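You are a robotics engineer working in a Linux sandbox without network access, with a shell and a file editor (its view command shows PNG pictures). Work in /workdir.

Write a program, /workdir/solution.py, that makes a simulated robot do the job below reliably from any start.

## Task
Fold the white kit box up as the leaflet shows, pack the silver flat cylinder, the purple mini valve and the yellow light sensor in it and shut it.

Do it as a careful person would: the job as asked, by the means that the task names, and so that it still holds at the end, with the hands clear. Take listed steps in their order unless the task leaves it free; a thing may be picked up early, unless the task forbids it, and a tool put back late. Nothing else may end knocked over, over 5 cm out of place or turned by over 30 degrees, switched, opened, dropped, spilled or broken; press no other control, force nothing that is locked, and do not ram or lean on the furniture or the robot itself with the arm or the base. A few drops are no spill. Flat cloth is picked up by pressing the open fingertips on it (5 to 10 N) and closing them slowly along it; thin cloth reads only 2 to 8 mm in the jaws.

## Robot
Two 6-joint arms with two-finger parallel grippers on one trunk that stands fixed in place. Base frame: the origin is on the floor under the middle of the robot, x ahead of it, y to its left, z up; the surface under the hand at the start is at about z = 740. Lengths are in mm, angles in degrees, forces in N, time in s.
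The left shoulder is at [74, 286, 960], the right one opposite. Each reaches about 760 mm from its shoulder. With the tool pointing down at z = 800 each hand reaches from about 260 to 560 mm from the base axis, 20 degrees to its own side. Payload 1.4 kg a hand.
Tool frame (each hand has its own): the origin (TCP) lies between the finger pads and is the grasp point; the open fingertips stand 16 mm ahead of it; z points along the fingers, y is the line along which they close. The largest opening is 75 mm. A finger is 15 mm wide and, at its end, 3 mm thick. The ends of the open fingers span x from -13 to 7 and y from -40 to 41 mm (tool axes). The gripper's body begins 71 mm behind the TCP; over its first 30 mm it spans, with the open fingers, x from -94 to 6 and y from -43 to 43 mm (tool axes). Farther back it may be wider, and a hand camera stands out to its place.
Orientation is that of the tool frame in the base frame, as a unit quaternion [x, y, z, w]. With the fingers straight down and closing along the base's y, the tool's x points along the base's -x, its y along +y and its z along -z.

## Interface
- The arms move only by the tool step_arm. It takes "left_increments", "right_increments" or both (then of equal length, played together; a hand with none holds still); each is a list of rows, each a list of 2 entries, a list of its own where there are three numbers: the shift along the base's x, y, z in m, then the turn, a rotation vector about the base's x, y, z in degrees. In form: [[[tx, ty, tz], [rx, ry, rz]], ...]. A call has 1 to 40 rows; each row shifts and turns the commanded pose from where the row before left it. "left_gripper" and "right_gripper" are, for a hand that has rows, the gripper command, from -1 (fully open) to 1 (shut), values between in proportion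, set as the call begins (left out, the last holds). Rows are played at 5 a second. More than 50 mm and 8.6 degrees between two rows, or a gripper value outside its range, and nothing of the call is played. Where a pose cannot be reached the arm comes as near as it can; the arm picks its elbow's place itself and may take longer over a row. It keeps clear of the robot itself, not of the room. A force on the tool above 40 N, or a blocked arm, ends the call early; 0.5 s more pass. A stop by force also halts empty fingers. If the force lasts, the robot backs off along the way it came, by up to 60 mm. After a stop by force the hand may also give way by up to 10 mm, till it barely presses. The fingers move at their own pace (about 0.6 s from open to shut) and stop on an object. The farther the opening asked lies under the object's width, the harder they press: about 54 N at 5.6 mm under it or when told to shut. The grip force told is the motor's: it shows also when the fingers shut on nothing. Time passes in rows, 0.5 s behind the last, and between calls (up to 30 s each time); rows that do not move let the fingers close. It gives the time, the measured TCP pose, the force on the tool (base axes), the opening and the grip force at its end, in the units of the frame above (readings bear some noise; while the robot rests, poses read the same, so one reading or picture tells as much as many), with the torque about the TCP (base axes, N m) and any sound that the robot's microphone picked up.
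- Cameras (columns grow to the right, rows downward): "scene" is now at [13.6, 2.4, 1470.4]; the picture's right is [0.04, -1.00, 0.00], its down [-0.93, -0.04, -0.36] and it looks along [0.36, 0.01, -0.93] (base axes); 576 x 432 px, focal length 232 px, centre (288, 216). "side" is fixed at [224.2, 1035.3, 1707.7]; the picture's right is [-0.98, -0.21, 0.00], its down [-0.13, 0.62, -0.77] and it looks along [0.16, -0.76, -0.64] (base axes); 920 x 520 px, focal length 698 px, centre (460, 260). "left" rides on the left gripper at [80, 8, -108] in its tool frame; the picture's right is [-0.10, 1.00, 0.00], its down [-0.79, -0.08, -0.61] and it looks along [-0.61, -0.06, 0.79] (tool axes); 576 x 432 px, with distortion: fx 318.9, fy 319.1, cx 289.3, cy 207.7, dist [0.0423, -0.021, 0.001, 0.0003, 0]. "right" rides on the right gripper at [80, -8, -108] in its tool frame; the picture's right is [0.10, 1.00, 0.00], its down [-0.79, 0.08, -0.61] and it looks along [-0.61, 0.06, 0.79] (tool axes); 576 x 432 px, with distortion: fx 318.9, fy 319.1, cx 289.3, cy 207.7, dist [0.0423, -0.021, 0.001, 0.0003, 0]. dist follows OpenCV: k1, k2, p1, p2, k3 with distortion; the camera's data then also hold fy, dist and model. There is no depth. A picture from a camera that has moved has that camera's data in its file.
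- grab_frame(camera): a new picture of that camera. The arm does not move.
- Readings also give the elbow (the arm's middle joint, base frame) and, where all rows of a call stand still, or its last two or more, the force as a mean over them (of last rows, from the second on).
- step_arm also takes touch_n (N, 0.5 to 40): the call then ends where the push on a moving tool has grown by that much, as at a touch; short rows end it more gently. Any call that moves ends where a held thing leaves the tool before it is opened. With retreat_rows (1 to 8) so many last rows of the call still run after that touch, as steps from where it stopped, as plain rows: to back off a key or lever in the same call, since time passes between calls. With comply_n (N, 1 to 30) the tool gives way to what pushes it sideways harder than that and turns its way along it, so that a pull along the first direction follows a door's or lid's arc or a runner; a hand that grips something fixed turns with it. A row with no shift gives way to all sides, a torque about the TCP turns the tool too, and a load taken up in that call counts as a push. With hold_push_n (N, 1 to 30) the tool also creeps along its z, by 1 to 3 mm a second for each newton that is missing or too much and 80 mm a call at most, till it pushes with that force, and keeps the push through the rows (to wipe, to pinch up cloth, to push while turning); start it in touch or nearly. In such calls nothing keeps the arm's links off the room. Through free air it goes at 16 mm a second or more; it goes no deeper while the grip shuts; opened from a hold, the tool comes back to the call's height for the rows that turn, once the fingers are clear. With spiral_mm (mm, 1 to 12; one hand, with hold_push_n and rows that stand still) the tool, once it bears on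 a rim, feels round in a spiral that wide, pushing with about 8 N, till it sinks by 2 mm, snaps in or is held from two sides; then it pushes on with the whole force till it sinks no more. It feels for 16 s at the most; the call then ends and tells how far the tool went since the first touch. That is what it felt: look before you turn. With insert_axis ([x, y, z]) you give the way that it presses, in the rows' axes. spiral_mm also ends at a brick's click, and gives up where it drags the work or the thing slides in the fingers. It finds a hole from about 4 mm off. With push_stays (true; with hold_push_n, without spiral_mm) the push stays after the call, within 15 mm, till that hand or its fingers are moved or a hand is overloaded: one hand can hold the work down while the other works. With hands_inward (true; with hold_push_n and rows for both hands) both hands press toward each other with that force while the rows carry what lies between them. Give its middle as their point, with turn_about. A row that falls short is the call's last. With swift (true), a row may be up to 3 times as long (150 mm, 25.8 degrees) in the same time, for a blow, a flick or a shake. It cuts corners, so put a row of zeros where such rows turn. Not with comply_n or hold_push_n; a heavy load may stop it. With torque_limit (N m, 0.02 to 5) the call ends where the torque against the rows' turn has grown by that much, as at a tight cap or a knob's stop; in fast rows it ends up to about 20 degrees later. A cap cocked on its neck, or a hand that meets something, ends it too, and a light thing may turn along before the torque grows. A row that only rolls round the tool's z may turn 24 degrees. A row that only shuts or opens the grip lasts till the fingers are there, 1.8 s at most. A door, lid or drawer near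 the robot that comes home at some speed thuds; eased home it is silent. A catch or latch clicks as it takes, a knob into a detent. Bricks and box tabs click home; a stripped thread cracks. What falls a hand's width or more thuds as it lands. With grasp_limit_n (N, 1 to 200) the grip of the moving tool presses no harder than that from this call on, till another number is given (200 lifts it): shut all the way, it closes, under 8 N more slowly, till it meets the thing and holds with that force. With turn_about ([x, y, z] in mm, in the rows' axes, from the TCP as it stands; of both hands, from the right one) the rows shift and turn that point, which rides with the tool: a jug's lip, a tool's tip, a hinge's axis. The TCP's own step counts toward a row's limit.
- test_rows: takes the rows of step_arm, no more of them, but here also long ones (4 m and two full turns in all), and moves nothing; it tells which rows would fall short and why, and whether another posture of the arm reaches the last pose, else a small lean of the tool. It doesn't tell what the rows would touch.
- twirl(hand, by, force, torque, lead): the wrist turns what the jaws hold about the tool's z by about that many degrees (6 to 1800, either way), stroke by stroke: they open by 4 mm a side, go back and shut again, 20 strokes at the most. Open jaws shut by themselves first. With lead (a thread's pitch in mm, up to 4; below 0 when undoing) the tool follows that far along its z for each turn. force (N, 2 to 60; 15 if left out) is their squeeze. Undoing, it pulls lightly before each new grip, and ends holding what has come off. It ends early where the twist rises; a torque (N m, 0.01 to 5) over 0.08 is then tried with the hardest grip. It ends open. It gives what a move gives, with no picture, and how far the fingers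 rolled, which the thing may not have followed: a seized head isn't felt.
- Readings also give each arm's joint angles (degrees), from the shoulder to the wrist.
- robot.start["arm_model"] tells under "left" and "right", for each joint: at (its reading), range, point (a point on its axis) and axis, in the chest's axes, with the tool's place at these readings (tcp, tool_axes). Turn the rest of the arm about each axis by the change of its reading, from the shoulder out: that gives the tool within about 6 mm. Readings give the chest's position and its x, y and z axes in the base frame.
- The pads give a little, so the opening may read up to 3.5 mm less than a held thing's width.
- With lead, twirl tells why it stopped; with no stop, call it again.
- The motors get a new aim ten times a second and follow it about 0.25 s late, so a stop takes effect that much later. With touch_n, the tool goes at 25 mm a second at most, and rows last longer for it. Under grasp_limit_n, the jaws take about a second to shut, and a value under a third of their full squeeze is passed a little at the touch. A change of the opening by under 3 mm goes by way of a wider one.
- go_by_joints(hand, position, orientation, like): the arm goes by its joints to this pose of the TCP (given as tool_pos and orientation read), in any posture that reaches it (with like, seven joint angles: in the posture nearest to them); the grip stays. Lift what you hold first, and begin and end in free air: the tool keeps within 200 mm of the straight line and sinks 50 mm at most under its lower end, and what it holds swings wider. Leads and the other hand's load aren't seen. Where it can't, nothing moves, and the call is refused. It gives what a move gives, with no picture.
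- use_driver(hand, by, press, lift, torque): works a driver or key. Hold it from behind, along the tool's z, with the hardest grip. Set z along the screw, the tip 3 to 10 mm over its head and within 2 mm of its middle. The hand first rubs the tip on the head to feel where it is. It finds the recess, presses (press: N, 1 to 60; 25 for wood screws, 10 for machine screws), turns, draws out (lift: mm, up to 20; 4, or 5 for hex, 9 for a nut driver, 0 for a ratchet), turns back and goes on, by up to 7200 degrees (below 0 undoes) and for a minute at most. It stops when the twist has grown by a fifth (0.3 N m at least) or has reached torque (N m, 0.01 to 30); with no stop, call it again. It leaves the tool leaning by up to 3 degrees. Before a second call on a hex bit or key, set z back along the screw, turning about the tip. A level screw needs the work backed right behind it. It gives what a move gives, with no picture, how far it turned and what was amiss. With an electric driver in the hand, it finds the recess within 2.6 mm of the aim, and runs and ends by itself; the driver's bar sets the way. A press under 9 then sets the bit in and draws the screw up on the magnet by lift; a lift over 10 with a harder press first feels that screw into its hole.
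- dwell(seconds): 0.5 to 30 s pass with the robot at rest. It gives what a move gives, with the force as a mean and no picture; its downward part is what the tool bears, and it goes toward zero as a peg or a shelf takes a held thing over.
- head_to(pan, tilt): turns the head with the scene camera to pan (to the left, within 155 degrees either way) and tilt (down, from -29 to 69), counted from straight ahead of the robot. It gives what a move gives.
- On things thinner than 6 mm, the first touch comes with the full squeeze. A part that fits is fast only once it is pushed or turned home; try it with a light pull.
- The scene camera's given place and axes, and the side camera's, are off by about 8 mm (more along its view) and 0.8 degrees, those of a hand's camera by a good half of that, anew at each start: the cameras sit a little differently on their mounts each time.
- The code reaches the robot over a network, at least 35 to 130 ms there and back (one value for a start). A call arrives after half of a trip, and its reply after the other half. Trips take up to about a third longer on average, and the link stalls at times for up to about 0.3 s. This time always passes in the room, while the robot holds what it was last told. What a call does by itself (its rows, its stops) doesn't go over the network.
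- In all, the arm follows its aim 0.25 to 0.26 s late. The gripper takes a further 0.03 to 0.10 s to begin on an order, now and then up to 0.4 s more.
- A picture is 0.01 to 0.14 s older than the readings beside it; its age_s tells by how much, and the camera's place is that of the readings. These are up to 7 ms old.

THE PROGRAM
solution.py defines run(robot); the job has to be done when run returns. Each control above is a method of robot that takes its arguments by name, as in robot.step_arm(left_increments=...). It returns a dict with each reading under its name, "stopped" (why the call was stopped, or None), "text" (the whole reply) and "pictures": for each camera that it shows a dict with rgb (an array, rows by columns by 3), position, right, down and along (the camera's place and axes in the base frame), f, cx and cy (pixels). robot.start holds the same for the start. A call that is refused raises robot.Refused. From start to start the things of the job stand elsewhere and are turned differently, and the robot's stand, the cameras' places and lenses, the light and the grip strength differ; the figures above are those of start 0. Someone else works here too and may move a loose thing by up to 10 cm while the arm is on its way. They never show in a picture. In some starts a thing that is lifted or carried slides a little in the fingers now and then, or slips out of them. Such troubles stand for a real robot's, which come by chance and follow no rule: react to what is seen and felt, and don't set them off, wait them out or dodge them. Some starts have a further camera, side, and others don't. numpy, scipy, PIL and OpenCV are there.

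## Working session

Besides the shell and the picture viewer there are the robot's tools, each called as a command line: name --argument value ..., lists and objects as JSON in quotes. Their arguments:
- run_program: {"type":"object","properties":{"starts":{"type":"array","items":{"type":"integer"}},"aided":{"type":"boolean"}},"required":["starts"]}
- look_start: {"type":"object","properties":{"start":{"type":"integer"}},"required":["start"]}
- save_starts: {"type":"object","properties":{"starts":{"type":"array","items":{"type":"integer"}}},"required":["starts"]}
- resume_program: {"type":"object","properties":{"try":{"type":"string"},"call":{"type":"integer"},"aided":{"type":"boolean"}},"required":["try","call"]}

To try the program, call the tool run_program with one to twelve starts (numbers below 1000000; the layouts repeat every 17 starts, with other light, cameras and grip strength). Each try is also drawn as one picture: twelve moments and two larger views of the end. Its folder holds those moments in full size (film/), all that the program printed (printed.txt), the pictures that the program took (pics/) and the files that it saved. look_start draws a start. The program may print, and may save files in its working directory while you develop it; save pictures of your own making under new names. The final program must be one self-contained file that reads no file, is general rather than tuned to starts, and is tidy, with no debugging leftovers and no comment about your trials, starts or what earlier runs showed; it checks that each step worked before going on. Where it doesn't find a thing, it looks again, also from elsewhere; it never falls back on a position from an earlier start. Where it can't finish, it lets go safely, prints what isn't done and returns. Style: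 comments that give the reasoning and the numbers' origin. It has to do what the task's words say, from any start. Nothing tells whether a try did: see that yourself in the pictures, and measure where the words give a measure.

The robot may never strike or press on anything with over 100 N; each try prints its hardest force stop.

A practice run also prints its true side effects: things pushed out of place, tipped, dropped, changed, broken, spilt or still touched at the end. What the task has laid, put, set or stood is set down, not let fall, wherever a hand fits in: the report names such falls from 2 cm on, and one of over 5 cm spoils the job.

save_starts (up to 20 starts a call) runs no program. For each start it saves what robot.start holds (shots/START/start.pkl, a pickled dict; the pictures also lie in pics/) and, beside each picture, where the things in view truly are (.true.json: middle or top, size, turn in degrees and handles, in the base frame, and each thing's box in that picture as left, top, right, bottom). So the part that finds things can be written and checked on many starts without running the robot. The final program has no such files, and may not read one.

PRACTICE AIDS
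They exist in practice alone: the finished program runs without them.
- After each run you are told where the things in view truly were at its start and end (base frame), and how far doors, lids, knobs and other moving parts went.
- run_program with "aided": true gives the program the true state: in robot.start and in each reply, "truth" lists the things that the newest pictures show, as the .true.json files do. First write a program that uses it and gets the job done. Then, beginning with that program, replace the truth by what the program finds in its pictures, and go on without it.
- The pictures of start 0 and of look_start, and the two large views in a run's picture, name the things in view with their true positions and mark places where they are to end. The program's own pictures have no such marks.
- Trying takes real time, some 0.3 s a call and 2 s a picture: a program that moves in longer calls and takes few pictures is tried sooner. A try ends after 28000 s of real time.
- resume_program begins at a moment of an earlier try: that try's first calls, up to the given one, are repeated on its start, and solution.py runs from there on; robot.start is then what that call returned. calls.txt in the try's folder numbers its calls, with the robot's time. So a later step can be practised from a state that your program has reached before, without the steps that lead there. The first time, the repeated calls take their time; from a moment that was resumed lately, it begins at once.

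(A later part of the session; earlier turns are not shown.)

run_program --starts '[51,52,53,54,55,56,57,58,59,60,61,62]' --aided true

```text
start 51: the program ran to its end; ended at 1287 s after 524 calls; force stops 0; side effects: none; picture: runs/066_start51/film.png
truly, at the start (base frame, mm): white kit box middle [336.0, -121.0, 741.0], turned -1.0 degrees; silver flat cylinder middle [525.0, 406.0, 749.0], turned 67.0 degrees; white kit box inside top [336.0, -119.0, 743.0], turned -1.0 degrees; purple mini valve middle [571.0, -339.0, 749.0], turned -53.0 degrees; yellow light sensor middle [548.0, -484.0, 749.0], turned 134.0 degrees; white kit box left back ear middle [223.0, -14.0, 741.0], turned to 0.0 degrees (shut 90.0, open 0.0); white kit box left lid wing middle [234.0, 90.0, 741.0], turned to 0.0 degrees (shut 90.0, open 0.0); white kit box back wall middle [338.0, -15.0, 741.0], turned to -0.0 degrees (shut 90.0, open 0.0); white kit box lid middle [340.0, 85.0, 741.0], turned to 0.0 degrees (shut 90.0, open 0.0); white kit box left side middle [221.0, -119.0, 741.0], turned to 0.0 degrees (shut 90.0, open 0.0); white kit box inner wall middle [334.0, -281.0, 741.0], turned to 0.0 degrees (shut 90.0, open 0.0); white kit box wall top middle [334.0, -254.0, 741.0], turned to -0.0 degrees (shut 90.0, open 0.0); white kit box lid flap middle [341.0, 181.0, 741.0], turned to 0.0 degrees (shut 90.0, open 0.0); white kit box front wall middle [335.0, -227.0, 741.0], turned to -0.0 degrees (shut 90.0, open 0.0); white kit box right lid wing middle [445.0, 87.0, 741.0], turned to 0.0 degrees (shut 90.0, open 0.0); white kit box right back ear middle [453.0, -17.0, 741.0], turned to 0.0 degrees (shut 90.0, open 0.0)
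truly, at the end (base frame, mm): white kit box middle [409.0, -109.0, 741.0], turned 16.0 degrees; silver flat cylinder middle [367.0, -112.0, 752.0], turned -73.0 degrees; white kit box inside top [409.0, -107.0, 743.0], turned 16.0 degrees; purple mini valve middle [453.0, -111.0, 752.0], turned 107.0 degrees; yellow light sensor middle [414.0, -112.0, 752.0], turned -76.0 degrees
truly, parts that move: white kit box left back ear turns from 90 (shut) to 0 (open) degrees: 0 at the start, -27.3 to 155.2 on the way, 90 at the end; white kit box left lid wing turns from 90 (shut) to 0 (open) degrees: 0 at the start, 0 to 151.1 on the way, 90.2 at the end; white kit box back wall turns from 90 (shut) to 0 (open) degrees: -0 at the start, -0.4 to 90.5 on the way, 87.7 at the end; white kit box lid turns from 90 (shut) to 0 (open) degrees: 0 at the start, -1.7 to 94.2 on the way, 94.2 at the end; white kit box left side turns from 90 (shut) to 0 (open) degrees: 0 at the start, 0 to 145.9 on the way, 89.5 at the end; white kit box inner wall turns from 90 (shut) to 0 (open) degrees: 0 at the start, -0.9 to 107.3 on the way, 97.7 at the end; white kit box wall top turns from 90 (shut) to 0 (open) degrees: -0 at the start, -1.3 to 97.6 on the way, 81.4 at the end; white kit box lid flap turns from 90 (shut) to 0 (open) degrees: 0 at the start, -50.9 to 107.4 on the way, 85.6 at the end

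start 52: the program ran to its end; ended at 1332 s after 550 calls; force stops 0; side effects: none; picture: runs/066_start52/film.png
truly, at the start (base frame, mm): white kit box middle [361.0, -165.0, 741.0], turned 17.0 degrees; silver flat cylinder middle [340.0, 213.0, 749.0], turned -105.0 degrees; white kit box inside top [361.0, -163.0, 743.0], turned 17.0 degrees; purple mini valve middle [221.0, -440.0, 749.0], turned -33.0 degrees; yellow light sensor middle [432.0, -480.0, 749.0], turned 3.0 degrees; white kit box lid middle [302.0, 33.0, 741.0], turned to 0.0 degrees (shut 90.0, open 0.0); white kit box left lid wing middle [200.0, 5.0, 741.0], turned to 0.0 degrees (shut 90.0, open 0.0); white kit box back wall middle [331.0, -63.0, 741.0], turned to -0.0 degrees (shut 90.0, open 0.0); white kit box left back ear middle [220.0, -97.0, 741.0], turned to 0.0 degrees (shut 90.0, open 0.0); white kit box lid flap middle [274.0, 125.0, 741.0], turned to 0.0 degrees (shut 90.0, open 0.0); white kit box right lid wing middle [402.0, 66.0, 741.0], turned to 0.0 degrees (shut 90.0, open 0.0); white kit box right back ear middle [441.0, -31.0, 741.0], turned to 0.0 degrees (shut 90.0, open 0.0); white kit box left front ear middle [282.0, -301.0, 741.0], turned to -0.0 degrees (shut 90.0, open 0.0); white kit box left side middle [251.0, -198.0, 741.0], turned to 0.0 degrees (shut 90.0, open 0.0); white kit box inner wall middle [408.0, -318.0, 741.0], turned to 0.0 degrees (shut 90.0, open 0.0); white kit box wall top middle [400.0, -292.0, 741.0], turned to -0.0 degrees (shut 90.0, open 0.0)
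truly, at the end (base frame, mm): white kit box middle [412.0, -104.0, 741.0], turned 15.0 degrees; silver flat cylinder middle [374.0, -124.0, 752.0], turned -72.0 degrees; white kit box inside top [411.0, -102.0, 743.0], turned 15.0 degrees; purple mini valve middle [459.0, -103.0, 752.0], turned -75.0 degrees; yellow light sensor middle [416.0, -101.0, 752.0], turned 103.0 degrees
truly, parts that move: white kit box lid turns from 90 (shut) to 0 (open) degrees: 0 at the start, -1.7 to 94.9 on the way, 94.9 at the end; white kit box left lid wing turns from 90 (shut) to 0 (open) degrees: 0 at the start, 0 to 151.2 on the way, 89.8 at the end; white kit box back wall turns from 90 (shut) to 0 (open) degrees: -0 at the start, -0.6 to 90.5 on the way, 87.5 at the end; white kit box left back ear turns from 90 (shut) to 0 (open) degrees: 0 at the start, -27.9 to 154.7 on the way, 89.6 at the end; white kit box lid flap turns from 90 (shut) to 0 (open) degrees: 0 at the start, -51 to 108.1 on the way, 84.8 at the end; white kit box right lid wing turns from 90 (shut) to 0 (open) degrees: 0 at the start, -0.5 to 151.2 on the way, 89.9 at the end; white kit box right back ear turns from 90 (shut) to 0 (open) degrees: 0 at the start, -17.7 to 154.6 on the way, 89.6 at the end; white kit box left front ear turns from 90 (shut) to 0 (open) degrees: -0 at the start, -27.9 to 155.2 on the way, 89.6 at the end

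start 53: the program ran to its end; ended at 1434 s after 582 calls; force stops 1, the hardest at 40 N; side effects: none; picture: runs/066_start53/film.png
truly, at the start (base frame, mm): white kit box middle [390.0, -73.0, 741.0], turned -13.0 degrees; silver flat cylinder middle [456.0, 459.0, 749.0], turned -155.0 degrees; white kit box inside top [390.0, -72.0, 743.0], turned -13.0 degrees; purple mini valve middle [542.0, -310.0, 749.0], turned 167.0 degrees; yellow light sensor middle [410.0, -438.0, 749.0], turned -159.0 degrees; white kit box left back ear middle [301.0, 55.0, 741.0], turned to 0.0 degrees (shut 90.0, open 0.0); white kit box left side middle [277.0, -47.0, 741.0], turned to 0.0 degrees (shut 90.0, open 0.0); white kit box left lid wing middle [335.0, 154.0, 741.0], turned to 0.0 degrees (shut 90.0, open 0.0); white kit box back wall middle [414.0, 30.0, 741.0], turned to -0.0 degrees (shut 90.0, open 0.0); white kit box left front ear middle [253.0, -152.0, 741.0], turned to -0.0 degrees (shut 90.0, open 0.0); white kit box lid middle [437.0, 127.0, 741.0], turned to 0.0 degrees (shut 90.0, open 0.0); white kit box front wall middle [366.0, -176.0, 741.0], turned to -0.0 degrees (shut 90.0, open 0.0); white kit box wall top middle [359.0, -203.0, 741.0], turned to -0.0 degrees (shut 90.0, open 0.0); white kit box right back ear middle [526.0, 3.0, 741.0], turned to 0.0 degrees (shut 90.0, open 0.0); white kit box lid flap middle [458.0, 221.0, 741.0], turned to 0.0 degrees (shut 90.0, open 0.0); white kit box right side middle [502.0, -100.0, 741.0], turned to 0.0 degrees (shut 90.0, open 0.0)
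truly, at the end (base frame, mm): white kit box middle [411.0, -103.0, 741.0], turned 16.0 degrees; silver flat cylinder middle [367.0, -106.0, 752.0], turned 106.0 degrees; white kit box inside top [411.0, -101.0, 743.0], turned 16.0 degrees; purple mini valve middle [455.0, -107.0, 752.0], turned -74.0 degrees; yellow light sensor middle [418.0, -110.0, 752.0], turned -76.0 degrees
truly, parts that move: white kit box left back ear turns from 90 (shut) to 0 (open) degrees: 0 at the start, -26.7 to 154.8 on the way, 90.1 at the end; white kit box left side turns from 90 (shut) to 0 (open) degrees: 0 at the start, 0 to 145.7 on the way, 89.6 at the end; white kit box left lid wing turns from 90 (shut) to 0 (open) degrees: 0 at the start, 0 to 151.3 on the way, 89.4 at the end; white kit box back wall turns from 90 (shut) to 0 (open) degrees: -0 at the start, -0.8 to 90.5 on the way, 87.8 at the end; white kit box left front ear turns from 90 (shut) to 0 (open) degrees: -0 at the start, -26.7 to 155.5 on the way, 89.6 at the end; white kit box lid turns from 90 (shut) to 0 (open) degrees: 0 at the start, -1.2 to 94.4 on the way, 94.4 at the end; white kit box front wall turns from 90 (shut) to 0 (open) degrees: -0 at the start, -0.1 to 90.7 on the way, 89.4 at the end; white kit box wall top turns from 90 (shut) to 0 (open) degrees: -0 at the start, -1.2 to 98 on the way, 82.3 at the end

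start 54: the program ran to its end; ended at 1305 s after 532 calls; force stops 0; side effects: none; picture: runs/066_start54/film.png
truly, at the start (base frame, mm): white kit box middle [457.0, -3.0, 741.0], turned -20.0 degrees; silver flat cylinder middle [665.0, 311.0, 749.0], turned 170.0 degrees; white kit box inside top [458.0, -2.0, 743.0], turned -20.0 degrees; purple mini valve middle [536.0, -342.0, 749.0], turned -178.0 degrees; yellow light sensor middle [480.0, -275.0, 749.0], turned -21.0 degrees; white kit box left side middle [349.0, 37.0, 741.0], turned to 0.0 degrees (shut 90.0, open 0.0); white kit box left back ear middle [385.0, 135.0, 741.0], turned to 0.0 degrees (shut 90.0, open 0.0); white kit box left front ear middle [312.0, -64.0, 741.0], turned to -0.0 degrees (shut 90.0, open 0.0); white kit box back wall middle [494.0, 96.0, 741.0], turned to -0.0 degrees (shut 90.0, open 0.0); white kit box left lid wing middle [430.0, 230.0, 741.0], turned to 0.0 degrees (shut 90.0, open 0.0); white kit box front wall middle [421.0, -103.0, 741.0], turned to -0.0 degrees (shut 90.0, open 0.0); white kit box wall top middle [412.0, -128.0, 741.0], turned to -0.0 degrees (shut 90.0, open 0.0); white kit box lid middle [528.0, 190.0, 741.0], turned to 0.0 degrees (shut 90.0, open 0.0); white kit box inner wall middle [402.0, -154.0, 741.0], turned to 0.0 degrees (shut 90.0, open 0.0); white kit box right side middle [566.0, -43.0, 741.0], turned to 0.0 degrees (shut 90.0, open 0.0); white kit box right back ear middle [602.0, 56.0, 741.0], turned to 0.0 degrees (shut 90.0, open 0.0)
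truly, at the end (base frame, mm): white kit box middle [402.0, -102.0, 741.0], turned 18.0 degrees; silver flat cylinder middle [358.0, -108.0, 752.0], turned 109.0 degrees; white kit box inside top [402.0, -101.0, 743.0], turned 18.0 degrees; purple mini valve middle [446.0, -94.0, 752.0], turned -72.0 degrees; yellow light sensor middle [402.0, -93.0, 752.0], turned 106.0 degrees
truly, parts that move: white kit box left side turns from 90 (shut) to 0 (open) degrees: 0 at the start, 0 to 146.6 on the way, 89.6 at the end; white kit box left back ear turns from 90 (shut) to 0 (open) degrees: 0 at the start, -27.9 to 155.9 on the way, 90.5 at the end; white kit box left front ear turns from 90 (shut) to 0 (open) degrees: -0 at the start, -27.9 to 155.3 on the way, 89.6 at the end; white kit box back wall turns from 90 (shut) to 0 (open) degrees: -0 at the start, -0.5 to 90.5 on the way, 88.1 at the end; white kit box left lid wing turns from 90 (shut) to 0 (open) degrees: 0 at the start, 0 to 150.5 on the way, 89.2 at the end; white kit box front wall turns from 90 (shut) to 0 (open) degrees: -0 at the start, -0.1 to 90.7 on the way, 89.5 at the end; white kit box wall top turns from 90 (shut) to 0 (open) degrees: -0 at the start, -0.1 to 98.2 on the way, 79.6 at the end; white kit box lid turns from 90 (shut) to 0 (open) degrees: 0 at the start, -1.9 to 94.4 on the way, 94.4 at the end

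start 55: the program ran to its end; ended at 1366 s after 556 calls; force stops 0; side effects: none; picture: runs/066_start55/film.png
truly, at the start (base frame, mm): white kit box middle [324.0, -35.0, 741.0], turned -157.0 degrees; silver flat cylinder middle [293.0, 281.0, 749.0], turned -16.0 degrees; white kit box inside top [325.0, -37.0, 743.0], turned -157.0 degrees; purple mini valve middle [448.0, -438.0, 749.0], turned -86.0 degrees; yellow light sensor middle [474.0, -546.0, 749.0], turned -90.0 degrees; white kit box front wall middle [283.0, 62.0, 741.0], turned to -0.0 degrees (shut 90.0, open 0.0); white kit box wall top middle [272.0, 87.0, 741.0], turned to -0.0 degrees (shut 90.0, open 0.0); white kit box right front ear middle [176.0, 18.0, 741.0], turned to -0.0 degrees (shut 90.0, open 0.0); white kit box inner wall middle [261.0, 112.0, 741.0], turned to 0.0 degrees (shut 90.0, open 0.0); white kit box right lid wing middle [311.0, -269.0, 741.0], turned to 0.0 degrees (shut 90.0, open 0.0); white kit box right side middle [218.0, -81.0, 741.0], turned to 0.0 degrees (shut 90.0, open 0.0); white kit box right back ear middle [260.0, -178.0, 741.0], turned to 0.0 degrees (shut 90.0, open 0.0); white kit box left front ear middle [388.0, 109.0, 741.0], turned to -0.0 degrees (shut 90.0, open 0.0); white kit box left side middle [431.0, 11.0, 741.0], turned to 0.0 degrees (shut 90.0, open 0.0); white kit box lid middle [406.0, -225.0, 741.0], turned to 0.0 degrees (shut 90.0, open 0.0); white kit box back wall middle [366.0, -132.0, 741.0], turned to -0.0 degrees (shut 90.0, open 0.0)
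truly, at the end (base frame, mm): white kit box middle [407.0, 98.0, 741.0], turned 163.0 degrees; silver flat cylinder middle [365.0, 123.0, 752.0], turned 73.0 degrees; white kit box inside top [407.0, 97.0, 743.0], turned 163.0 degrees; purple mini valve middle [442.0, 72.0, 752.0], turned 73.0 degrees; yellow light sensor middle [407.0, 104.0, 752.0], turned 73.0 degrees
truly, parts that move: white kit box front wall turns from 90 (shut) to 0 (open) degrees: -0 at the start, -0.1 to 90.7 on the way, 89.5 at the end; white kit box wall top turns from 90 (shut) to 0 (open) degrees: -0 at the start, -0.1 to 98.3 on the way, 81.3 at the end; white kit box right front ear turns from 90 (shut) to 0 (open) degrees: -0 at the start, -27.9 to 154.9 on the way, 89.6 at the end; white kit box inner wall turns from 90 (shut) to 0 (open) degrees: 0 at the start, -0.2 to 108.6 on the way, 97.8 at the end; white kit box right lid wing turns from 90 (shut) to 0 (open) degrees: 0 at the start, 0 to 150.6 on the way, 89.3 at the end; white kit box right side turns from 90 (shut) to 0 (open) degrees: 0 at the start, 0 to 146.4 on the way, 89.7 at the end; white kit box right back ear turns from 90 (shut) to 0 (open) degrees: 0 at the start, -27.9 to 155.4 on the way, 89.8 at the end; white kit box left front ear turns from 90 (shut) to 0 (open) degrees: -0 at the start, -14.3 to 154.6 on the way, 89.6 at the end

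start 56: the program ran to its end; ended at 1310 s after 531 calls; force stops 0; side effects: none; picture: runs/066_start56/film.png
truly, at the start (base frame, mm): white kit box middle [493.0, -190.0, 741.0], turned -17.0 degrees; silver flat cylinder middle [338.0, 274.0, 749.0], turned -35.0 degrees; white kit box inside top [493.0, -188.0, 743.0], turned -17.0 degrees; purple mini valve middle [569.0, -447.0, 749.0], turned -62.0 degrees; yellow light sensor middle [373.0, -406.0, 749.0], turned -100.0 degrees; white kit box left front ear middle [351.0, -260.0, 741.0], turned to -0.0 degrees (shut 90.0, open 0.0); white kit box left back ear middle [412.0, -56.0, 741.0], turned to 0.0 degrees (shut 90.0, open 0.0); white kit box left lid wing middle [452.0, 41.0, 741.0], turned to 0.0 degrees (shut 90.0, open 0.0); white kit box left side middle [382.0, -157.0, 741.0], turned to 0.0 degrees (shut 90.0, open 0.0); white kit box wall top middle [455.0, -318.0, 741.0], turned to -0.0 degrees (shut 90.0, open 0.0); white kit box inner wall middle [447.0, -343.0, 741.0], turned to 0.0 degrees (shut 90.0, open 0.0); white kit box front wall middle [463.0, -291.0, 741.0], turned to -0.0 degrees (shut 90.0, open 0.0); white kit box back wall middle [523.0, -89.0, 741.0], turned to -0.0 degrees (shut 90.0, open 0.0); white kit box lid middle [552.0, 8.0, 741.0], turned to 0.0 degrees (shut 90.0, open 0.0); white kit box right front ear middle [573.0, -326.0, 741.0], turned to -0.0 degrees (shut 90.0, open 0.0); white kit box lid flap middle [579.0, 100.0, 741.0], turned to 0.0 degrees (shut 90.0, open 0.0)
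truly, at the end (base frame, mm): white kit box middle [413.0, -101.0, 741.0], turned 17.0 degrees; silver flat cylinder middle [374.0, -123.0, 752.0], turned -73.0 degrees; white kit box inside top [412.0, -100.0, 743.0], turned 17.0 degrees; purple mini valve middle [456.0, -93.0, 752.0], turned 107.0 degrees; yellow light sensor middle [418.0, -109.0, 752.0], turned -73.0 degrees
truly, parts that move: white kit box left front ear turns from 90 (shut) to 0 (open) degrees: -0 at the start, -27.2 to 155.4 on the way, 89.6 at the end; white kit box left back ear turns from 90 (shut) to 0 (open) degrees: 0 at the start, -27.1 to 155.5 on the way, 89.7 at the end; white kit box left lid wing turns from 90 (shut) to 0 (open) degrees: 0 at the start, 0 to 151 on the way, 89.1 at the end; white kit box left side turns from 90 (shut) to 0 (open) degrees: 0 at the start, 0 to 145.8 on the way, 89.6 at the end; white kit box wall top turns from 90 (shut) to 0 (open) degrees: -0 at the start, -0.2 to 97.5 on the way, 82 at the end; white kit box inner wall turns from 90 (shut) to 0 (open) degrees: 0 at the start, -0.2 to 108.7 on the way, 97.1 at the end; white kit box front wall turns from 90 (shut) to 0 (open) degrees: -0 at the start, -0.1 to 90.6 on the way, 89.5 at the end; white kit box back wall turns from 90 (shut) to 0 (open) degrees: -0 at the start, -0.9 to 90.6 on the way, 87.6 at the end

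start 57: the program ran to its end; ended at 1417 s after 687 calls; force stops 0; side effects: none; picture: runs/066_start57/film.png
truly, at the start (base frame, mm): white kit box middle [300.0, -13.0, 741.0], turned -24.0 degrees; silver flat cylinder middle [227.0, 378.0, 749.0], turned -116.0 degrees; white kit box inside top [301.0, -11.0, 743.0], turned -24.0 degrees; purple mini valve middle [503.0, -236.0, 749.0], turned -118.0 degrees; yellow light sensor middle [327.0, -366.0, 749.0], turned 58.0 degrees; white kit box left back ear middle [238.0, 130.0, 741.0], turned to 0.0 degrees (shut 90.0, open 0.0); white kit box back wall middle [343.0, 84.0, 741.0], turned to -0.0 degrees (shut 90.0, open 0.0); white kit box left side middle [195.0, 34.0, 741.0], turned to 0.0 degrees (shut 90.0, open 0.0); white kit box left lid wing middle [289.0, 221.0, 741.0], turned to 0.0 degrees (shut 90.0, open 0.0); white kit box lid middle [384.0, 175.0, 741.0], turned to 0.0 degrees (shut 90.0, open 0.0); white kit box front wall middle [257.0, -110.0, 741.0], turned to -0.0 degrees (shut 90.0, open 0.0); white kit box left front ear middle [151.0, -64.0, 741.0], turned to -0.0 degrees (shut 90.0, open 0.0); white kit box right back ear middle [449.0, 36.0, 741.0], turned to 0.0 degrees (shut 90.0, open 0.0); white kit box right side middle [406.0, -60.0, 741.0], turned to 0.0 degrees (shut 90.0, open 0.0); white kit box wall top middle [246.0, -135.0, 741.0], turned to -0.0 degrees (shut 90.0, open 0.0); white kit box inner wall middle [235.0, -159.0, 741.0], turned to 0.0 degrees (shut 90.0, open 0.0)
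truly, at the end (base frame, mm): white kit box middle [408.0, -105.0, 741.0], turned 16.0 degrees; silver flat cylinder middle [274.0, 405.0, 758.0], turned -154.0 degrees; white kit box inside top [407.0, -103.0, 743.0], turned 16.0 degrees; purple mini valve middle [448.0, -88.0, 752.0], turned -74.0 degrees; yellow light sensor middle [404.0, -99.0, 752.0], turned 106.0 degrees
truly, parts that move: white kit box left back ear turns from 90 (shut) to 0 (open) degrees: 0 at the start, -31.5 to 154.8 on the way, 90.6 at the end; white kit box back wall turns from 90 (shut) to 0 (open) degrees: -0 at the start, -0.9 to 90.6 on the way, 24.7 at the end; white kit box left side turns from 90 (shut) to 0 (open) degrees: 0 at the start, 0 to 147.5 on the way, 88.7 at the end; white kit box left lid wing turns from 90 (shut) to 0 (open) degrees: 0 at the start, 0 to 151.1 on the way, 90.4 at the end; white kit box lid turns from 90 (shut) to 0 (open) degrees: 0 at the start, -2 to 31.1 on the way, 12.8 at the end; white kit box front wall turns from 90 (shut) to 0 (open) degrees: -0 at the start, -0 to 90.5 on the way, 89.5 at the end; white kit box left front ear turns from 90 (shut) to 0 (open) degrees: -0 at the start, -31.6 to 155.2 on the way, 89.6 at the end; white kit box right back ear turns from 90 (shut) to 0 (open) degrees: 0 at the start, -22 to 155.2 on the way, 90.4 at the end

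start 58: the program ran to its end; ended at 985 s after 412 calls; force stops 0; side effects: none; picture: runs/066_start58/film.png
truly, at the start (base frame, mm): white kit box middle [324.0, -52.0, 741.0], turned 33.0 degrees; silver flat cylinder middle [463.0, 328.0, 749.0], turned -22.0 degrees; white kit box inside top [323.0, -51.0, 743.0], turned 33.0 degrees; purple mini valve middle [412.0, -339.0, 749.0], turned 96.0 degrees; yellow light sensor middle [331.0, -421.0, 749.0], turned 110.0 degrees; white kit box back wall middle [267.0, 37.0, 741.0], turned to -0.0 degrees (shut 90.0, open 0.0); white kit box left front ear middle [285.0, -205.0, 741.0], turned to -0.0 degrees (shut 90.0, open 0.0); white kit box lid middle [213.0, 121.0, 741.0], turned to -0.0 degrees (shut 90.0, open 0.0); white kit box inner wall middle [411.0, -187.0, 741.0], turned to -0.0 degrees (shut 90.0, open 0.0); white kit box wall top middle [396.0, -164.0, 741.0], turned to -0.0 degrees (shut 90.0, open 0.0); white kit box front wall middle [381.0, -141.0, 741.0], turned to -0.0 degrees (shut 90.0, open 0.0); white kit box right back ear middle [365.0, 99.0, 741.0], turned to 0.0 degrees (shut 90.0, open 0.0); white kit box left back ear middle [170.0, -26.0, 741.0], turned to 0.0 degrees (shut 90.0, open 0.0); white kit box right lid wing middle [300.0, 181.0, 741.0], turned to 0.0 degrees (shut 90.0, open 0.0); white kit box left side middle [227.0, -115.0, 741.0], turned to 0.0 degrees (shut 90.0, open 0.0); white kit box left lid wing middle [122.0, 67.0, 741.0], turned to 0.0 degrees (shut 90.0, open 0.0)
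truly, at the end (base frame, mm): white kit box middle [372.0, -108.0, 741.0], turned 6.0 degrees; silver flat cylinder middle [463.0, 328.0, 749.0], turned -22.0 degrees; white kit box inside top [372.0, -107.0, 743.0], turned 6.0 degrees; purple mini valve middle [436.0, -379.0, 749.0], turned -11.0 degrees; yellow light sensor middle [331.0, -421.0, 749.0], turned 110.0 degrees
truly, parts that move: white kit box back wall turns from 90 (shut) to 0 (open) degrees: -0 at the start, -1 to 10.2 on the way, 0.1 at the end; white kit box left front ear turns from 90 (shut) to 0 (open) degrees: -0 at the start, -27.9 to 155 on the way, 92.7 at the end; white kit box lid turns from 90 (shut) to 0 (open) degrees: -0 at the start, -0.3 to 0.1 on the way, -0.2 at the end; white kit box inner wall turns from 90 (shut) to 0 (open) degrees: -0 at the start, -0 to 109.2 on the way, 53.3 at the end; white kit box wall top turns from 90 (shut) to 0 (open) degrees: -0 at the start, -0.2 to 97.7 on the way, 50.2 at the end; white kit box front wall turns from 90 (shut) to 0 (open) degrees: -0 at the start, -0.3 to 90.7 on the way, 13.1 at the end; white kit box right back ear turns from 90 (shut) to 0 (open) degrees: 0 at the start, -13.6 to 154.6 on the way, 89.8 at the end; white kit box left back ear turns from 90 (shut) to 0 (open) degrees: 0 at the start, -27.9 to 155.4 on the way, 90.9 at the end

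start 59: the program ran to its end; ended at 1490 s after 618 calls; force stops 0; side effects: none; picture: runs/066_start59/film.png
truly, at the start (base frame, mm): white kit box middle [514.0, 21.0, 741.0], turned 19.0 degrees; silver flat cylinder middle [426.0, 498.0, 749.0], turned 175.0 degrees; white kit box inside top [513.0, 23.0, 743.0], turned 19.0 degrees; purple mini valve middle [614.0, -292.0, 749.0], turned 3.0 degrees; yellow light sensor middle [417.0, -302.0, 749.0], turned 24.0 degrees; white kit box left lid wing middle [346.0, 185.0, 741.0], turned to 0.0 degrees (shut 90.0, open 0.0); white kit box left back ear middle [370.0, 83.0, 741.0], turned to 0.0 degrees (shut 90.0, open 0.0); white kit box lid middle [446.0, 216.0, 741.0], turned to 0.0 degrees (shut 90.0, open 0.0); white kit box back wall middle [479.0, 121.0, 741.0], turned to -0.0 degrees (shut 90.0, open 0.0); white kit box lid flap middle [415.0, 307.0, 741.0], turned to 0.0 degrees (shut 90.0, open 0.0); white kit box left side middle [404.0, -17.0, 741.0], turned to 0.0 degrees (shut 90.0, open 0.0); white kit box right lid wing middle [545.0, 253.0, 741.0], turned to 0.0 degrees (shut 90.0, open 0.0); white kit box right back ear middle [588.0, 158.0, 741.0], turned to 0.0 degrees (shut 90.0, open 0.0); white kit box right side middle [623.0, 59.0, 741.0], turned to 0.0 degrees (shut 90.0, open 0.0); white kit box left front ear middle [439.0, -118.0, 741.0], turned to -0.0 degrees (shut 90.0, open 0.0); white kit box front wall middle [548.0, -79.0, 741.0], turned to -0.0 degrees (shut 90.0, open 0.0)
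truly, at the end (base frame, mm): white kit box middle [417.0, -106.0, 741.0], turned 17.0 degrees; silver flat cylinder middle [373.0, -111.0, 752.0], turned 107.0 degrees; white kit box inside top [416.0, -104.0, 743.0], turned 17.0 degrees; purple mini valve middle [455.0, -91.0, 752.0], turned 106.0 degrees; yellow light sensor middle [420.0, -95.0, 752.0], turned 105.0 degrees
truly, parts that move: white kit box left lid wing turns from 90 (shut) to 0 (open) degrees: 0 at the start, 0 to 150.6 on the way, 88.8 at the end; white kit box left back ear turns from 90 (shut) to 0 (open) degrees: 0 at the start, -24.4 to 155.2 on the way, 89.3 at the end; white kit box lid turns from 90 (shut) to 0 (open) degrees: 0 at the start, -1.6 to 88 on the way, 87.4 at the end; white kit box back wall turns from 90 (shut) to 0 (open) degrees: -0 at the start, -0.4 to 90.6 on the way, 86.9 at the end; white kit box lid flap turns from 90 (shut) to 0 (open) degrees: 0 at the start, -51.4 to 116.8 on the way, 90.4 at the end; white kit box left side turns from 90 (shut) to 0 (open) degrees: 0 at the start, 0 to 144.9 on the way, 88.9 at the end; white kit box right lid wing turns from 90 (shut) to 0 (open) degrees: 0 at the start, 0 to 150.9 on the way, 88.9 at the end; white kit box right back ear turns from 90 (shut) to 0 (open) degrees: 0 at the start, -19.3 to 154.5 on the way, 89.3 at the end

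start 60: the program ran to its end; ended at 972 s after 408 calls; force stops 0; side effects: none; picture: runs/066_start60/film.png
truly, at the start (base frame, mm): white kit box middle [349.0, -75.0, 741.0], turned 2.0 degrees; silver flat cylinder middle [301.0, 320.0, 749.0], turned -109.0 degrees; white kit box inside top [349.0, -74.0, 743.0], turned 2.0 degrees; purple mini valve middle [376.0, -560.0, 749.0], turned -61.0 degrees; yellow light sensor middle [538.0, -286.0, 749.0], turned 55.0 degrees; white kit box inner wall middle [354.0, -235.0, 741.0], turned to 0.0 degrees (shut 90.0, open 0.0); white kit box left back ear middle [230.0, 26.0, 741.0], turned to 0.0 degrees (shut 90.0, open 0.0); white kit box wall top middle [353.0, -209.0, 741.0], turned to -0.0 degrees (shut 90.0, open 0.0); white kit box front wall middle [352.0, -181.0, 741.0], turned to -0.0 degrees (shut 90.0, open 0.0); white kit box left side middle [233.0, -79.0, 741.0], turned to 0.0 degrees (shut 90.0, open 0.0); white kit box back wall middle [346.0, 30.0, 741.0], turned to -0.0 degrees (shut 90.0, open 0.0); white kit box left front ear middle [237.0, -186.0, 741.0], turned to -0.0 degrees (shut 90.0, open 0.0); white kit box left lid wing middle [237.0, 131.0, 741.0], turned to 0.0 degrees (shut 90.0, open 0.0); white kit box lid middle [343.0, 131.0, 741.0], turned to 0.0 degrees (shut 90.0, open 0.0); white kit box right front ear middle [468.0, -179.0, 741.0], turned to -0.0 degrees (shut 90.0, open 0.0); white kit box right back ear middle [461.0, 33.0, 741.0], turned to 0.0 degrees (shut 90.0, open 0.0)
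truly, at the end (base frame, mm): white kit box middle [372.0, -84.0, 741.0], turned 1.0 degrees; silver flat cylinder middle [290.0, 374.0, 749.0], turned -161.0 degrees; white kit box inside top [372.0, -83.0, 743.0], turned 1.0 degrees; purple mini valve middle [376.0, -560.0, 749.0], turned -61.0 degrees; yellow light sensor middle [462.0, -359.0, 749.0], turned -8.0 degrees
truly, parts that move: white kit box inner wall turns from 90 (shut) to 0 (open) degrees: 0 at the start, -0.1 to 109.5 on the way, 51.1 at the end; white kit box left back ear turns from 90 (shut) to 0 (open) degrees: 0 at the start, -24.2 to 154.9 on the way, 90.2 at the end; white kit box wall top turns from 90 (shut) to 0 (open) degrees: -0 at the start, -0.1 to 97.8 on the way, 48.9 at the end; white kit box front wall turns from 90 (shut) to 0 (open) degrees: -0 at the start, -0.2 to 90.6 on the way, 13.1 at the end; white kit box left side turns from 90 (shut) to 0 (open) degrees: 0 at the start, 0 to 144.8 on the way, 86.1 at the end; white kit box back wall turns from 90 (shut) to 0 (open) degrees: -0 at the start, -0.5 to 12.3 on the way, 0.2 at the end; white kit box left front ear turns from 90 (shut) to 0 (open) degrees: -0 at the start, -24.2 to 155.4 on the way, 93 at the end; white kit box left lid wing turns from 90 (shut) to 0 (open) degrees: 0 at the start, 0 to 4.6 on the way, 1 at the end

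start 61: the program ran to its end; ended at 1208 s after 482 calls; force stops 0; side effects: none; picture: runs/066_start61/film.png
truly, at the start (base frame, mm): white kit box middle [361.0, -88.0, 741.0], turned 20.0 degrees; silver flat cylinder middle [465.0, 328.0, 749.0], turned -55.0 degrees; white kit box inside top [360.0, -86.0, 743.0], turned 20.0 degrees; purple mini valve middle [432.0, -361.0, 749.0], turned -96.0 degrees; yellow light sensor middle [320.0, -408.0, 749.0], turned 22.0 degrees; white kit box left front ear middle [289.0, -228.0, 741.0], turned to -0.0 degrees (shut 90.0, open 0.0); white kit box back wall middle [324.0, 12.0, 741.0], turned to -0.0 degrees (shut 90.0, open 0.0); white kit box lid middle [290.0, 106.0, 741.0], turned to 0.0 degrees (shut 90.0, open 0.0); white kit box front wall middle [397.0, -187.0, 741.0], turned to -0.0 degrees (shut 90.0, open 0.0); white kit box wall top middle [406.0, -213.0, 741.0], turned to -0.0 degrees (shut 90.0, open 0.0); white kit box left back ear middle [216.0, -28.0, 741.0], turned to 0.0 degrees (shut 90.0, open 0.0); white kit box left lid wing middle [190.0, 73.0, 741.0], turned to 0.0 degrees (shut 90.0, open 0.0); white kit box inner wall middle [416.0, -238.0, 741.0], turned to 0.0 degrees (shut 90.0, open 0.0); white kit box left side middle [252.0, -127.0, 741.0], turned to 0.0 degrees (shut 90.0, open 0.0); white kit box right lid wing middle [388.0, 145.0, 741.0], turned to 0.0 degrees (shut 90.0, open 0.0); white kit box right back ear middle [433.0, 51.0, 741.0], turned to 0.0 degrees (shut 90.0, open 0.0)
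truly, at the end (base frame, mm): white kit box middle [409.0, -104.0, 741.0], turned 17.0 degrees; silver flat cylinder middle [365.0, -111.0, 752.0], turned -72.0 degrees; white kit box inside top [408.0, -103.0, 743.0], turned 17.0 degrees; purple mini valve middle [450.0, -93.0, 752.0], turned -73.0 degrees; yellow light sensor middle [411.0, -99.0, 752.0], turned 103.0 degrees
truly, parts that move: white kit box left front ear turns from 90 (shut) to 0 (open) degrees: -0 at the start, -33.9 to 155.1 on the way, 89.6 at the end; white kit box back wall turns from 90 (shut) to 0 (open) degrees: -0 at the start, -0.9 to 90.6 on the way, 87.6 at the end; white kit box lid turns from 90 (shut) to 0 (open) degrees: 0 at the start, -1.8 to 94.9 on the way, 94.9 at the end; white kit box front wall turns from 90 (shut) to 0 (open) degrees: -0 at the start, -0.1 to 90.5 on the way, 89.5 at the end; white kit box wall top turns from 90 (shut) to 0 (open) degrees: -0 at the start, -0.1 to 97.9 on the way, 80.5 at the end; white kit box left back ear turns from 90 (shut) to 0 (open) degrees: 0 at the start, -33.8 to 154.9 on the way, 89.6 at the end; white kit box left lid wing turns from 90 (shut) to 0 (open) degrees: 0 at the start, 0 to 151.1 on the way, 89.7 at the end; white kit box inner wall turns from 90 (shut) to 0 (open) degrees: 0 at the start, -0.1 to 110.2 on the way, 98.6 at the end

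start 62: the program ran to its end; ended at 1314 s after 529 calls; force stops 0; side effects: none; picture: runs/066_start62/film.png
truly, at the start (base frame, mm): white kit box middle [479.0, -99.0, 741.0], turned -136.0 degrees; silver flat cylinder middle [380.0, 427.0, 749.0], turned -16.0 degrees; white kit box inside top [480.0, -100.0, 743.0], turned -136.0 degrees; purple mini valve middle [409.0, -312.0, 749.0], turned -151.0 degrees; yellow light sensor middle [374.0, -413.0, 749.0], turned 142.0 degrees; white kit box inner wall middle [367.0, 16.0, 741.0], turned to 0.0 degrees (shut 90.0, open 0.0); white kit box wall top middle [386.0, -4.0, 741.0], turned to -0.0 degrees (shut 90.0, open 0.0); white kit box front wall middle [405.0, -23.0, 741.0], turned to -0.0 degrees (shut 90.0, open 0.0); white kit box left front ear middle [486.0, 59.0, 741.0], turned to -0.0 degrees (shut 90.0, open 0.0); white kit box right front ear middle [321.0, -103.0, 741.0], turned to -0.0 degrees (shut 90.0, open 0.0); white kit box right side middle [396.0, -180.0, 741.0], turned to 0.0 degrees (shut 90.0, open 0.0); white kit box right back ear middle [470.0, -255.0, 741.0], turned to 0.0 degrees (shut 90.0, open 0.0); white kit box left side middle [561.0, -18.0, 741.0], turned to 0.0 degrees (shut 90.0, open 0.0); white kit box back wall middle [553.0, -174.0, 741.0], turned to -0.0 degrees (shut 90.0, open 0.0); white kit box right lid wing middle [550.0, -322.0, 741.0], turned to 0.0 degrees (shut 90.0, open 0.0); white kit box lid middle [623.0, -246.0, 741.0], turned to 0.0 degrees (shut 90.0, open 0.0)
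truly, at the end (base frame, mm): white kit box middle [410.0, 101.0, 741.0], turned 164.0 degrees; purple mini valve middle [407.0, 103.0, 752.0], turned -107.0 degrees; yellow light sensor middle [447.0, 72.0, 752.0], turned -105.0 degrees
truly, parts that move: white kit box inner wall turns from 90 (shut) to 0 (open) degrees: 0 at the start, 0 to 108.9 on the way, 95.9 at the end; white kit box wall top turns from 90 (shut) to 0 (open) degrees: -0 at the start, -0.1 to 98.2 on the way, 83.2 at the end; white kit box front wall turns from 90 (shut) to 0 (open) degrees: -0 at the start, -0.1 to 90.7 on the way, 89.4 at the end; white kit box left front ear turns from 90 (shut) to 0 (open) degrees: -0 at the start, -14.3 to 154.7 on the way, 89.6 at the end; white kit box right front ear turns from 90 (shut) to 0 (open) degrees: -0 at the start, -30.3 to 155.9 on the way, 89.6 at the end; white kit box right side turns from 90 (shut) to 0 (open) degrees: 0 at the start, -0.2 to 147.2 on the way, 89.7 at the end; white kit box right back ear turns from 90 (shut) to 0 (open) degrees: 0 at the start, -30.3 to 155.5 on the way, 89.7 at the end; white kit box left side turns from 90 (shut) to 0 (open) degrees: 0 at the start, 0 to 141.4 on the way, 89.7 at the end
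```

```bash
cd /workdir; ./sm 066 2>&1 | cut -c1-380 | awk '/^==/{print;next} /^2 clear|^3 slide/{next} /Setback|SETBACK|FAILED|Not done|beyond|stopped|^25|^  /{print}' | grep -v "END\|held thing" | head -100
```

```text
== 066_start51
6 loosen_side[-1]@81 |87r side+=0(0) 230/230 |100r side-=3(3) 225/225 FAILED
14 loosen_front@250 |260r front=0(0) 224/244 |271r front=3(4) 218/240 FAILED
25 shut@472 |476s back=23(None) flap=53(None) lid=18(None) 370/631 |515s [6,-2,0]back=89(None) flap=90(None) lid=88(None) 216/391 |518r [1,6,-1]back=76(None) flap=90(86) lid=96(94) 134/228 |521r [-6,0,1]back=89(None) flap=90(86) lid=89(94) 58/154
== 066_start52
25 shut@501 |505s back=20(None) flap=50(None) lid=23(None) 417/640 |542s back=88(None) flap=88(None) lid=97(None) 225/391 |544r [-2,7,0]back=76(None) flap=90(85) lid=96(95) 154/227 |547r [-6,-1,1]back=87(None) flap=90(85) lid=84(95) 73/159
== 066_start53
14 loosen_front@295 |307r front=1(0) 216/267 |316r front=6(8) 191/240 FAILED
   352 roll_front:1820 r[-10 -87 55] e[0 -7 31] F[2 8 -50] g16 top=83 NOTE ['stopped in row 1 (right hand): the force on the tool passed its limit at 40 N (the readings are from after the stop); the commanded pose is now the measure
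  Beginning the step anew: stopped in row 1 (right hand): the force on the tool passed its limit at 40 N (the readings are from after the stop); the commanded pose is now the measured one.
25 shut@530 |534s back=21(None) flap=54(None) lid=18(None) 384/586 |573s [4,-3,-1]back=91(None) flap=88(None) lid=94(None) 175/344 |576r [4,0,0]back=79(None) flap=90(85) lid=99(94) 121/220 |579r [-6,0,0]back=90(None) flap=90(85) lid=85(94) 53/162
== 066_start54
25 shut@476 |480s [0,-4,0]back=20(None) flap=55(None) lid=19(None) 345/536 |524s [3,-9,-1]back=88(None) flap=88(None) lid=96(None) 250/379 |526r [4,-3,-1]back=86(None) flap=90(85) lid=93(94) 93/177 |529r [-2,-5,0]back=87(None) flap=90(85) lid=85(94) 61/151
== 066_start55
25 shut@482 |486s [-1,-4,0]back=24(None) flap=54(None) lid=21(None) 427/582 |526s [1,-5,0]back=92(None) flap=95(None) lid=75(None) 162/283 FAILED
25 shut@526 |528s [3,-9,0]back=83(None) flap=95(None) lid=81(None) 239/388 |538s [1,-5,0]back=91(None) flap=95(None) lid=76(None) 161/287 FAILED
25 shut@538 |540s [2,-9,0]back=84(None) flap=96(None) lid=80(None) 280/430 |548s [1,-5,0]back=91(None) flap=88(None) lid=95(None) 164/293 |550r back=81(None) flap=90(85) lid=98(95) 103/131 |553r [-4,-7,0]back=87(None) flap=90(85) lid=89(95) 44/82
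== 066_start56
25 shut@474 |478s back=19(None) flap=50(None) lid=23(None) 392/604 |523s [2,-6,-1]back=90(None) flap=95(None) lid=82(None) 168/334 |525r [-2,2,-2]back=85(None) flap=90(85) lid=94(95) 102/176 |528r [-7,-4,0]back=88(None) flap=90(85) lid=85(95) 73/160
== 066_start57
6 loosen_side[-1]@121 |127r side+=0(0) 233/233 |139r side-=5(5) 228/228 FAILED
24 pack[silver flat cylinder]@478 c481(1,8,-1) c483(3,9,-1) FAILED
24 pack[silver flat cylinder]@498 c501(3,3,1) c503(5,5,-2) FAILED
  Beginning the step anew: the silver flat cylinder is not in sight.
  Beginning the step anew: the silver flat cylinder is not in sight.
  Beginning the step anew: the silver flat cylinder is not in sight.
  Beginning the step anew: the silver flat cylinder is not in sight.
  Beginning the step anew: the silver flat cylinder is not in sight.
  Not done: packing the silver flat cylinder, and all that comes after it.
== 066_start58
16 roll_front@345 |353r front=53(52) inner=23(58) top=58(55) 111/117 FAILED
16 roll_front@369 |372r front=54(19) inner=21(58) top=57(55) 94/138 FAILED
16 roll_front@388 |391r front=25(19) inner=1(58) top=45(55) 111/155 FAILED
  Not done: locking the inner wall, and all that comes after it.
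== 066_start59
25 shut@470 |474s back=22(None) flap=52(None) lid=21(None) 384/594 |522s back=47(None) flap=66(None) lid=48(None) 237/448 FAILED
25 shut@522 |524s back=46(None) flap=66(None) lid=46(None) 250/453 |568s back=47(None) flap=69(None) lid=47(None) 248/449 FAILED
25 shut@568 |570s back=46(None) flap=71(None) lid=46(None) 259/452 |610s [3,-4,-1]back=91(None) flap=95(None) lid=85(None) 208/367 |612r [-4,-3,0]back=80(None) flap=90(90) lid=96(87) 140/219 |615r [-4,-3,0]back=88(None) flap=90(90) lid=85(87) 76/159
== 066_start60
6 loosen_side[-1]@122 |128r side+=-0(0) 237/237 |140r side-=5(4) 233/233 FAILED
16 roll_front@344 |351r front=59(52) inner=22(57) top=58(55) 123/134 FAILED
16 roll_front@367 |370r front=53(19) inner=21(57) top=57(55) 94/138 FAILED
16 roll_front@386 |389r front=29(18) inner=1(57) top=45(55) 115/192 FAILED
  Not done: locking the inner wall, and all that comes after it.
== 066_start61
25 shut@430 |434s back=25(None) flap=54(None) lid=16(None) 421/600 |474s [1,-4,0]back=85(None) flap=95(None) lid=81(None) 211/381 |476r back=85(None) flap=90(85) lid=94(95) 100/170 |479r [-4,-1,1]back=86(None) flap=90(85) lid=85(95) 66/147
== 066_start62
  Beginning the step anew: a pose is beyond the reach of the right arm.
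25 shut@474 |478s [2,5,1]back=25(None) flap=52(None) lid=19(None) 368/605 |520s [5,0,0]back=87(None) flap=88(None) lid=97(None) 256/397 |523r [-1,4,1]back=83(None) flap=90(85) lid=95(95) 82/184 |526r [-4,2,1]back=87(None) flap=90(85) lid=85(95) 71/137
```

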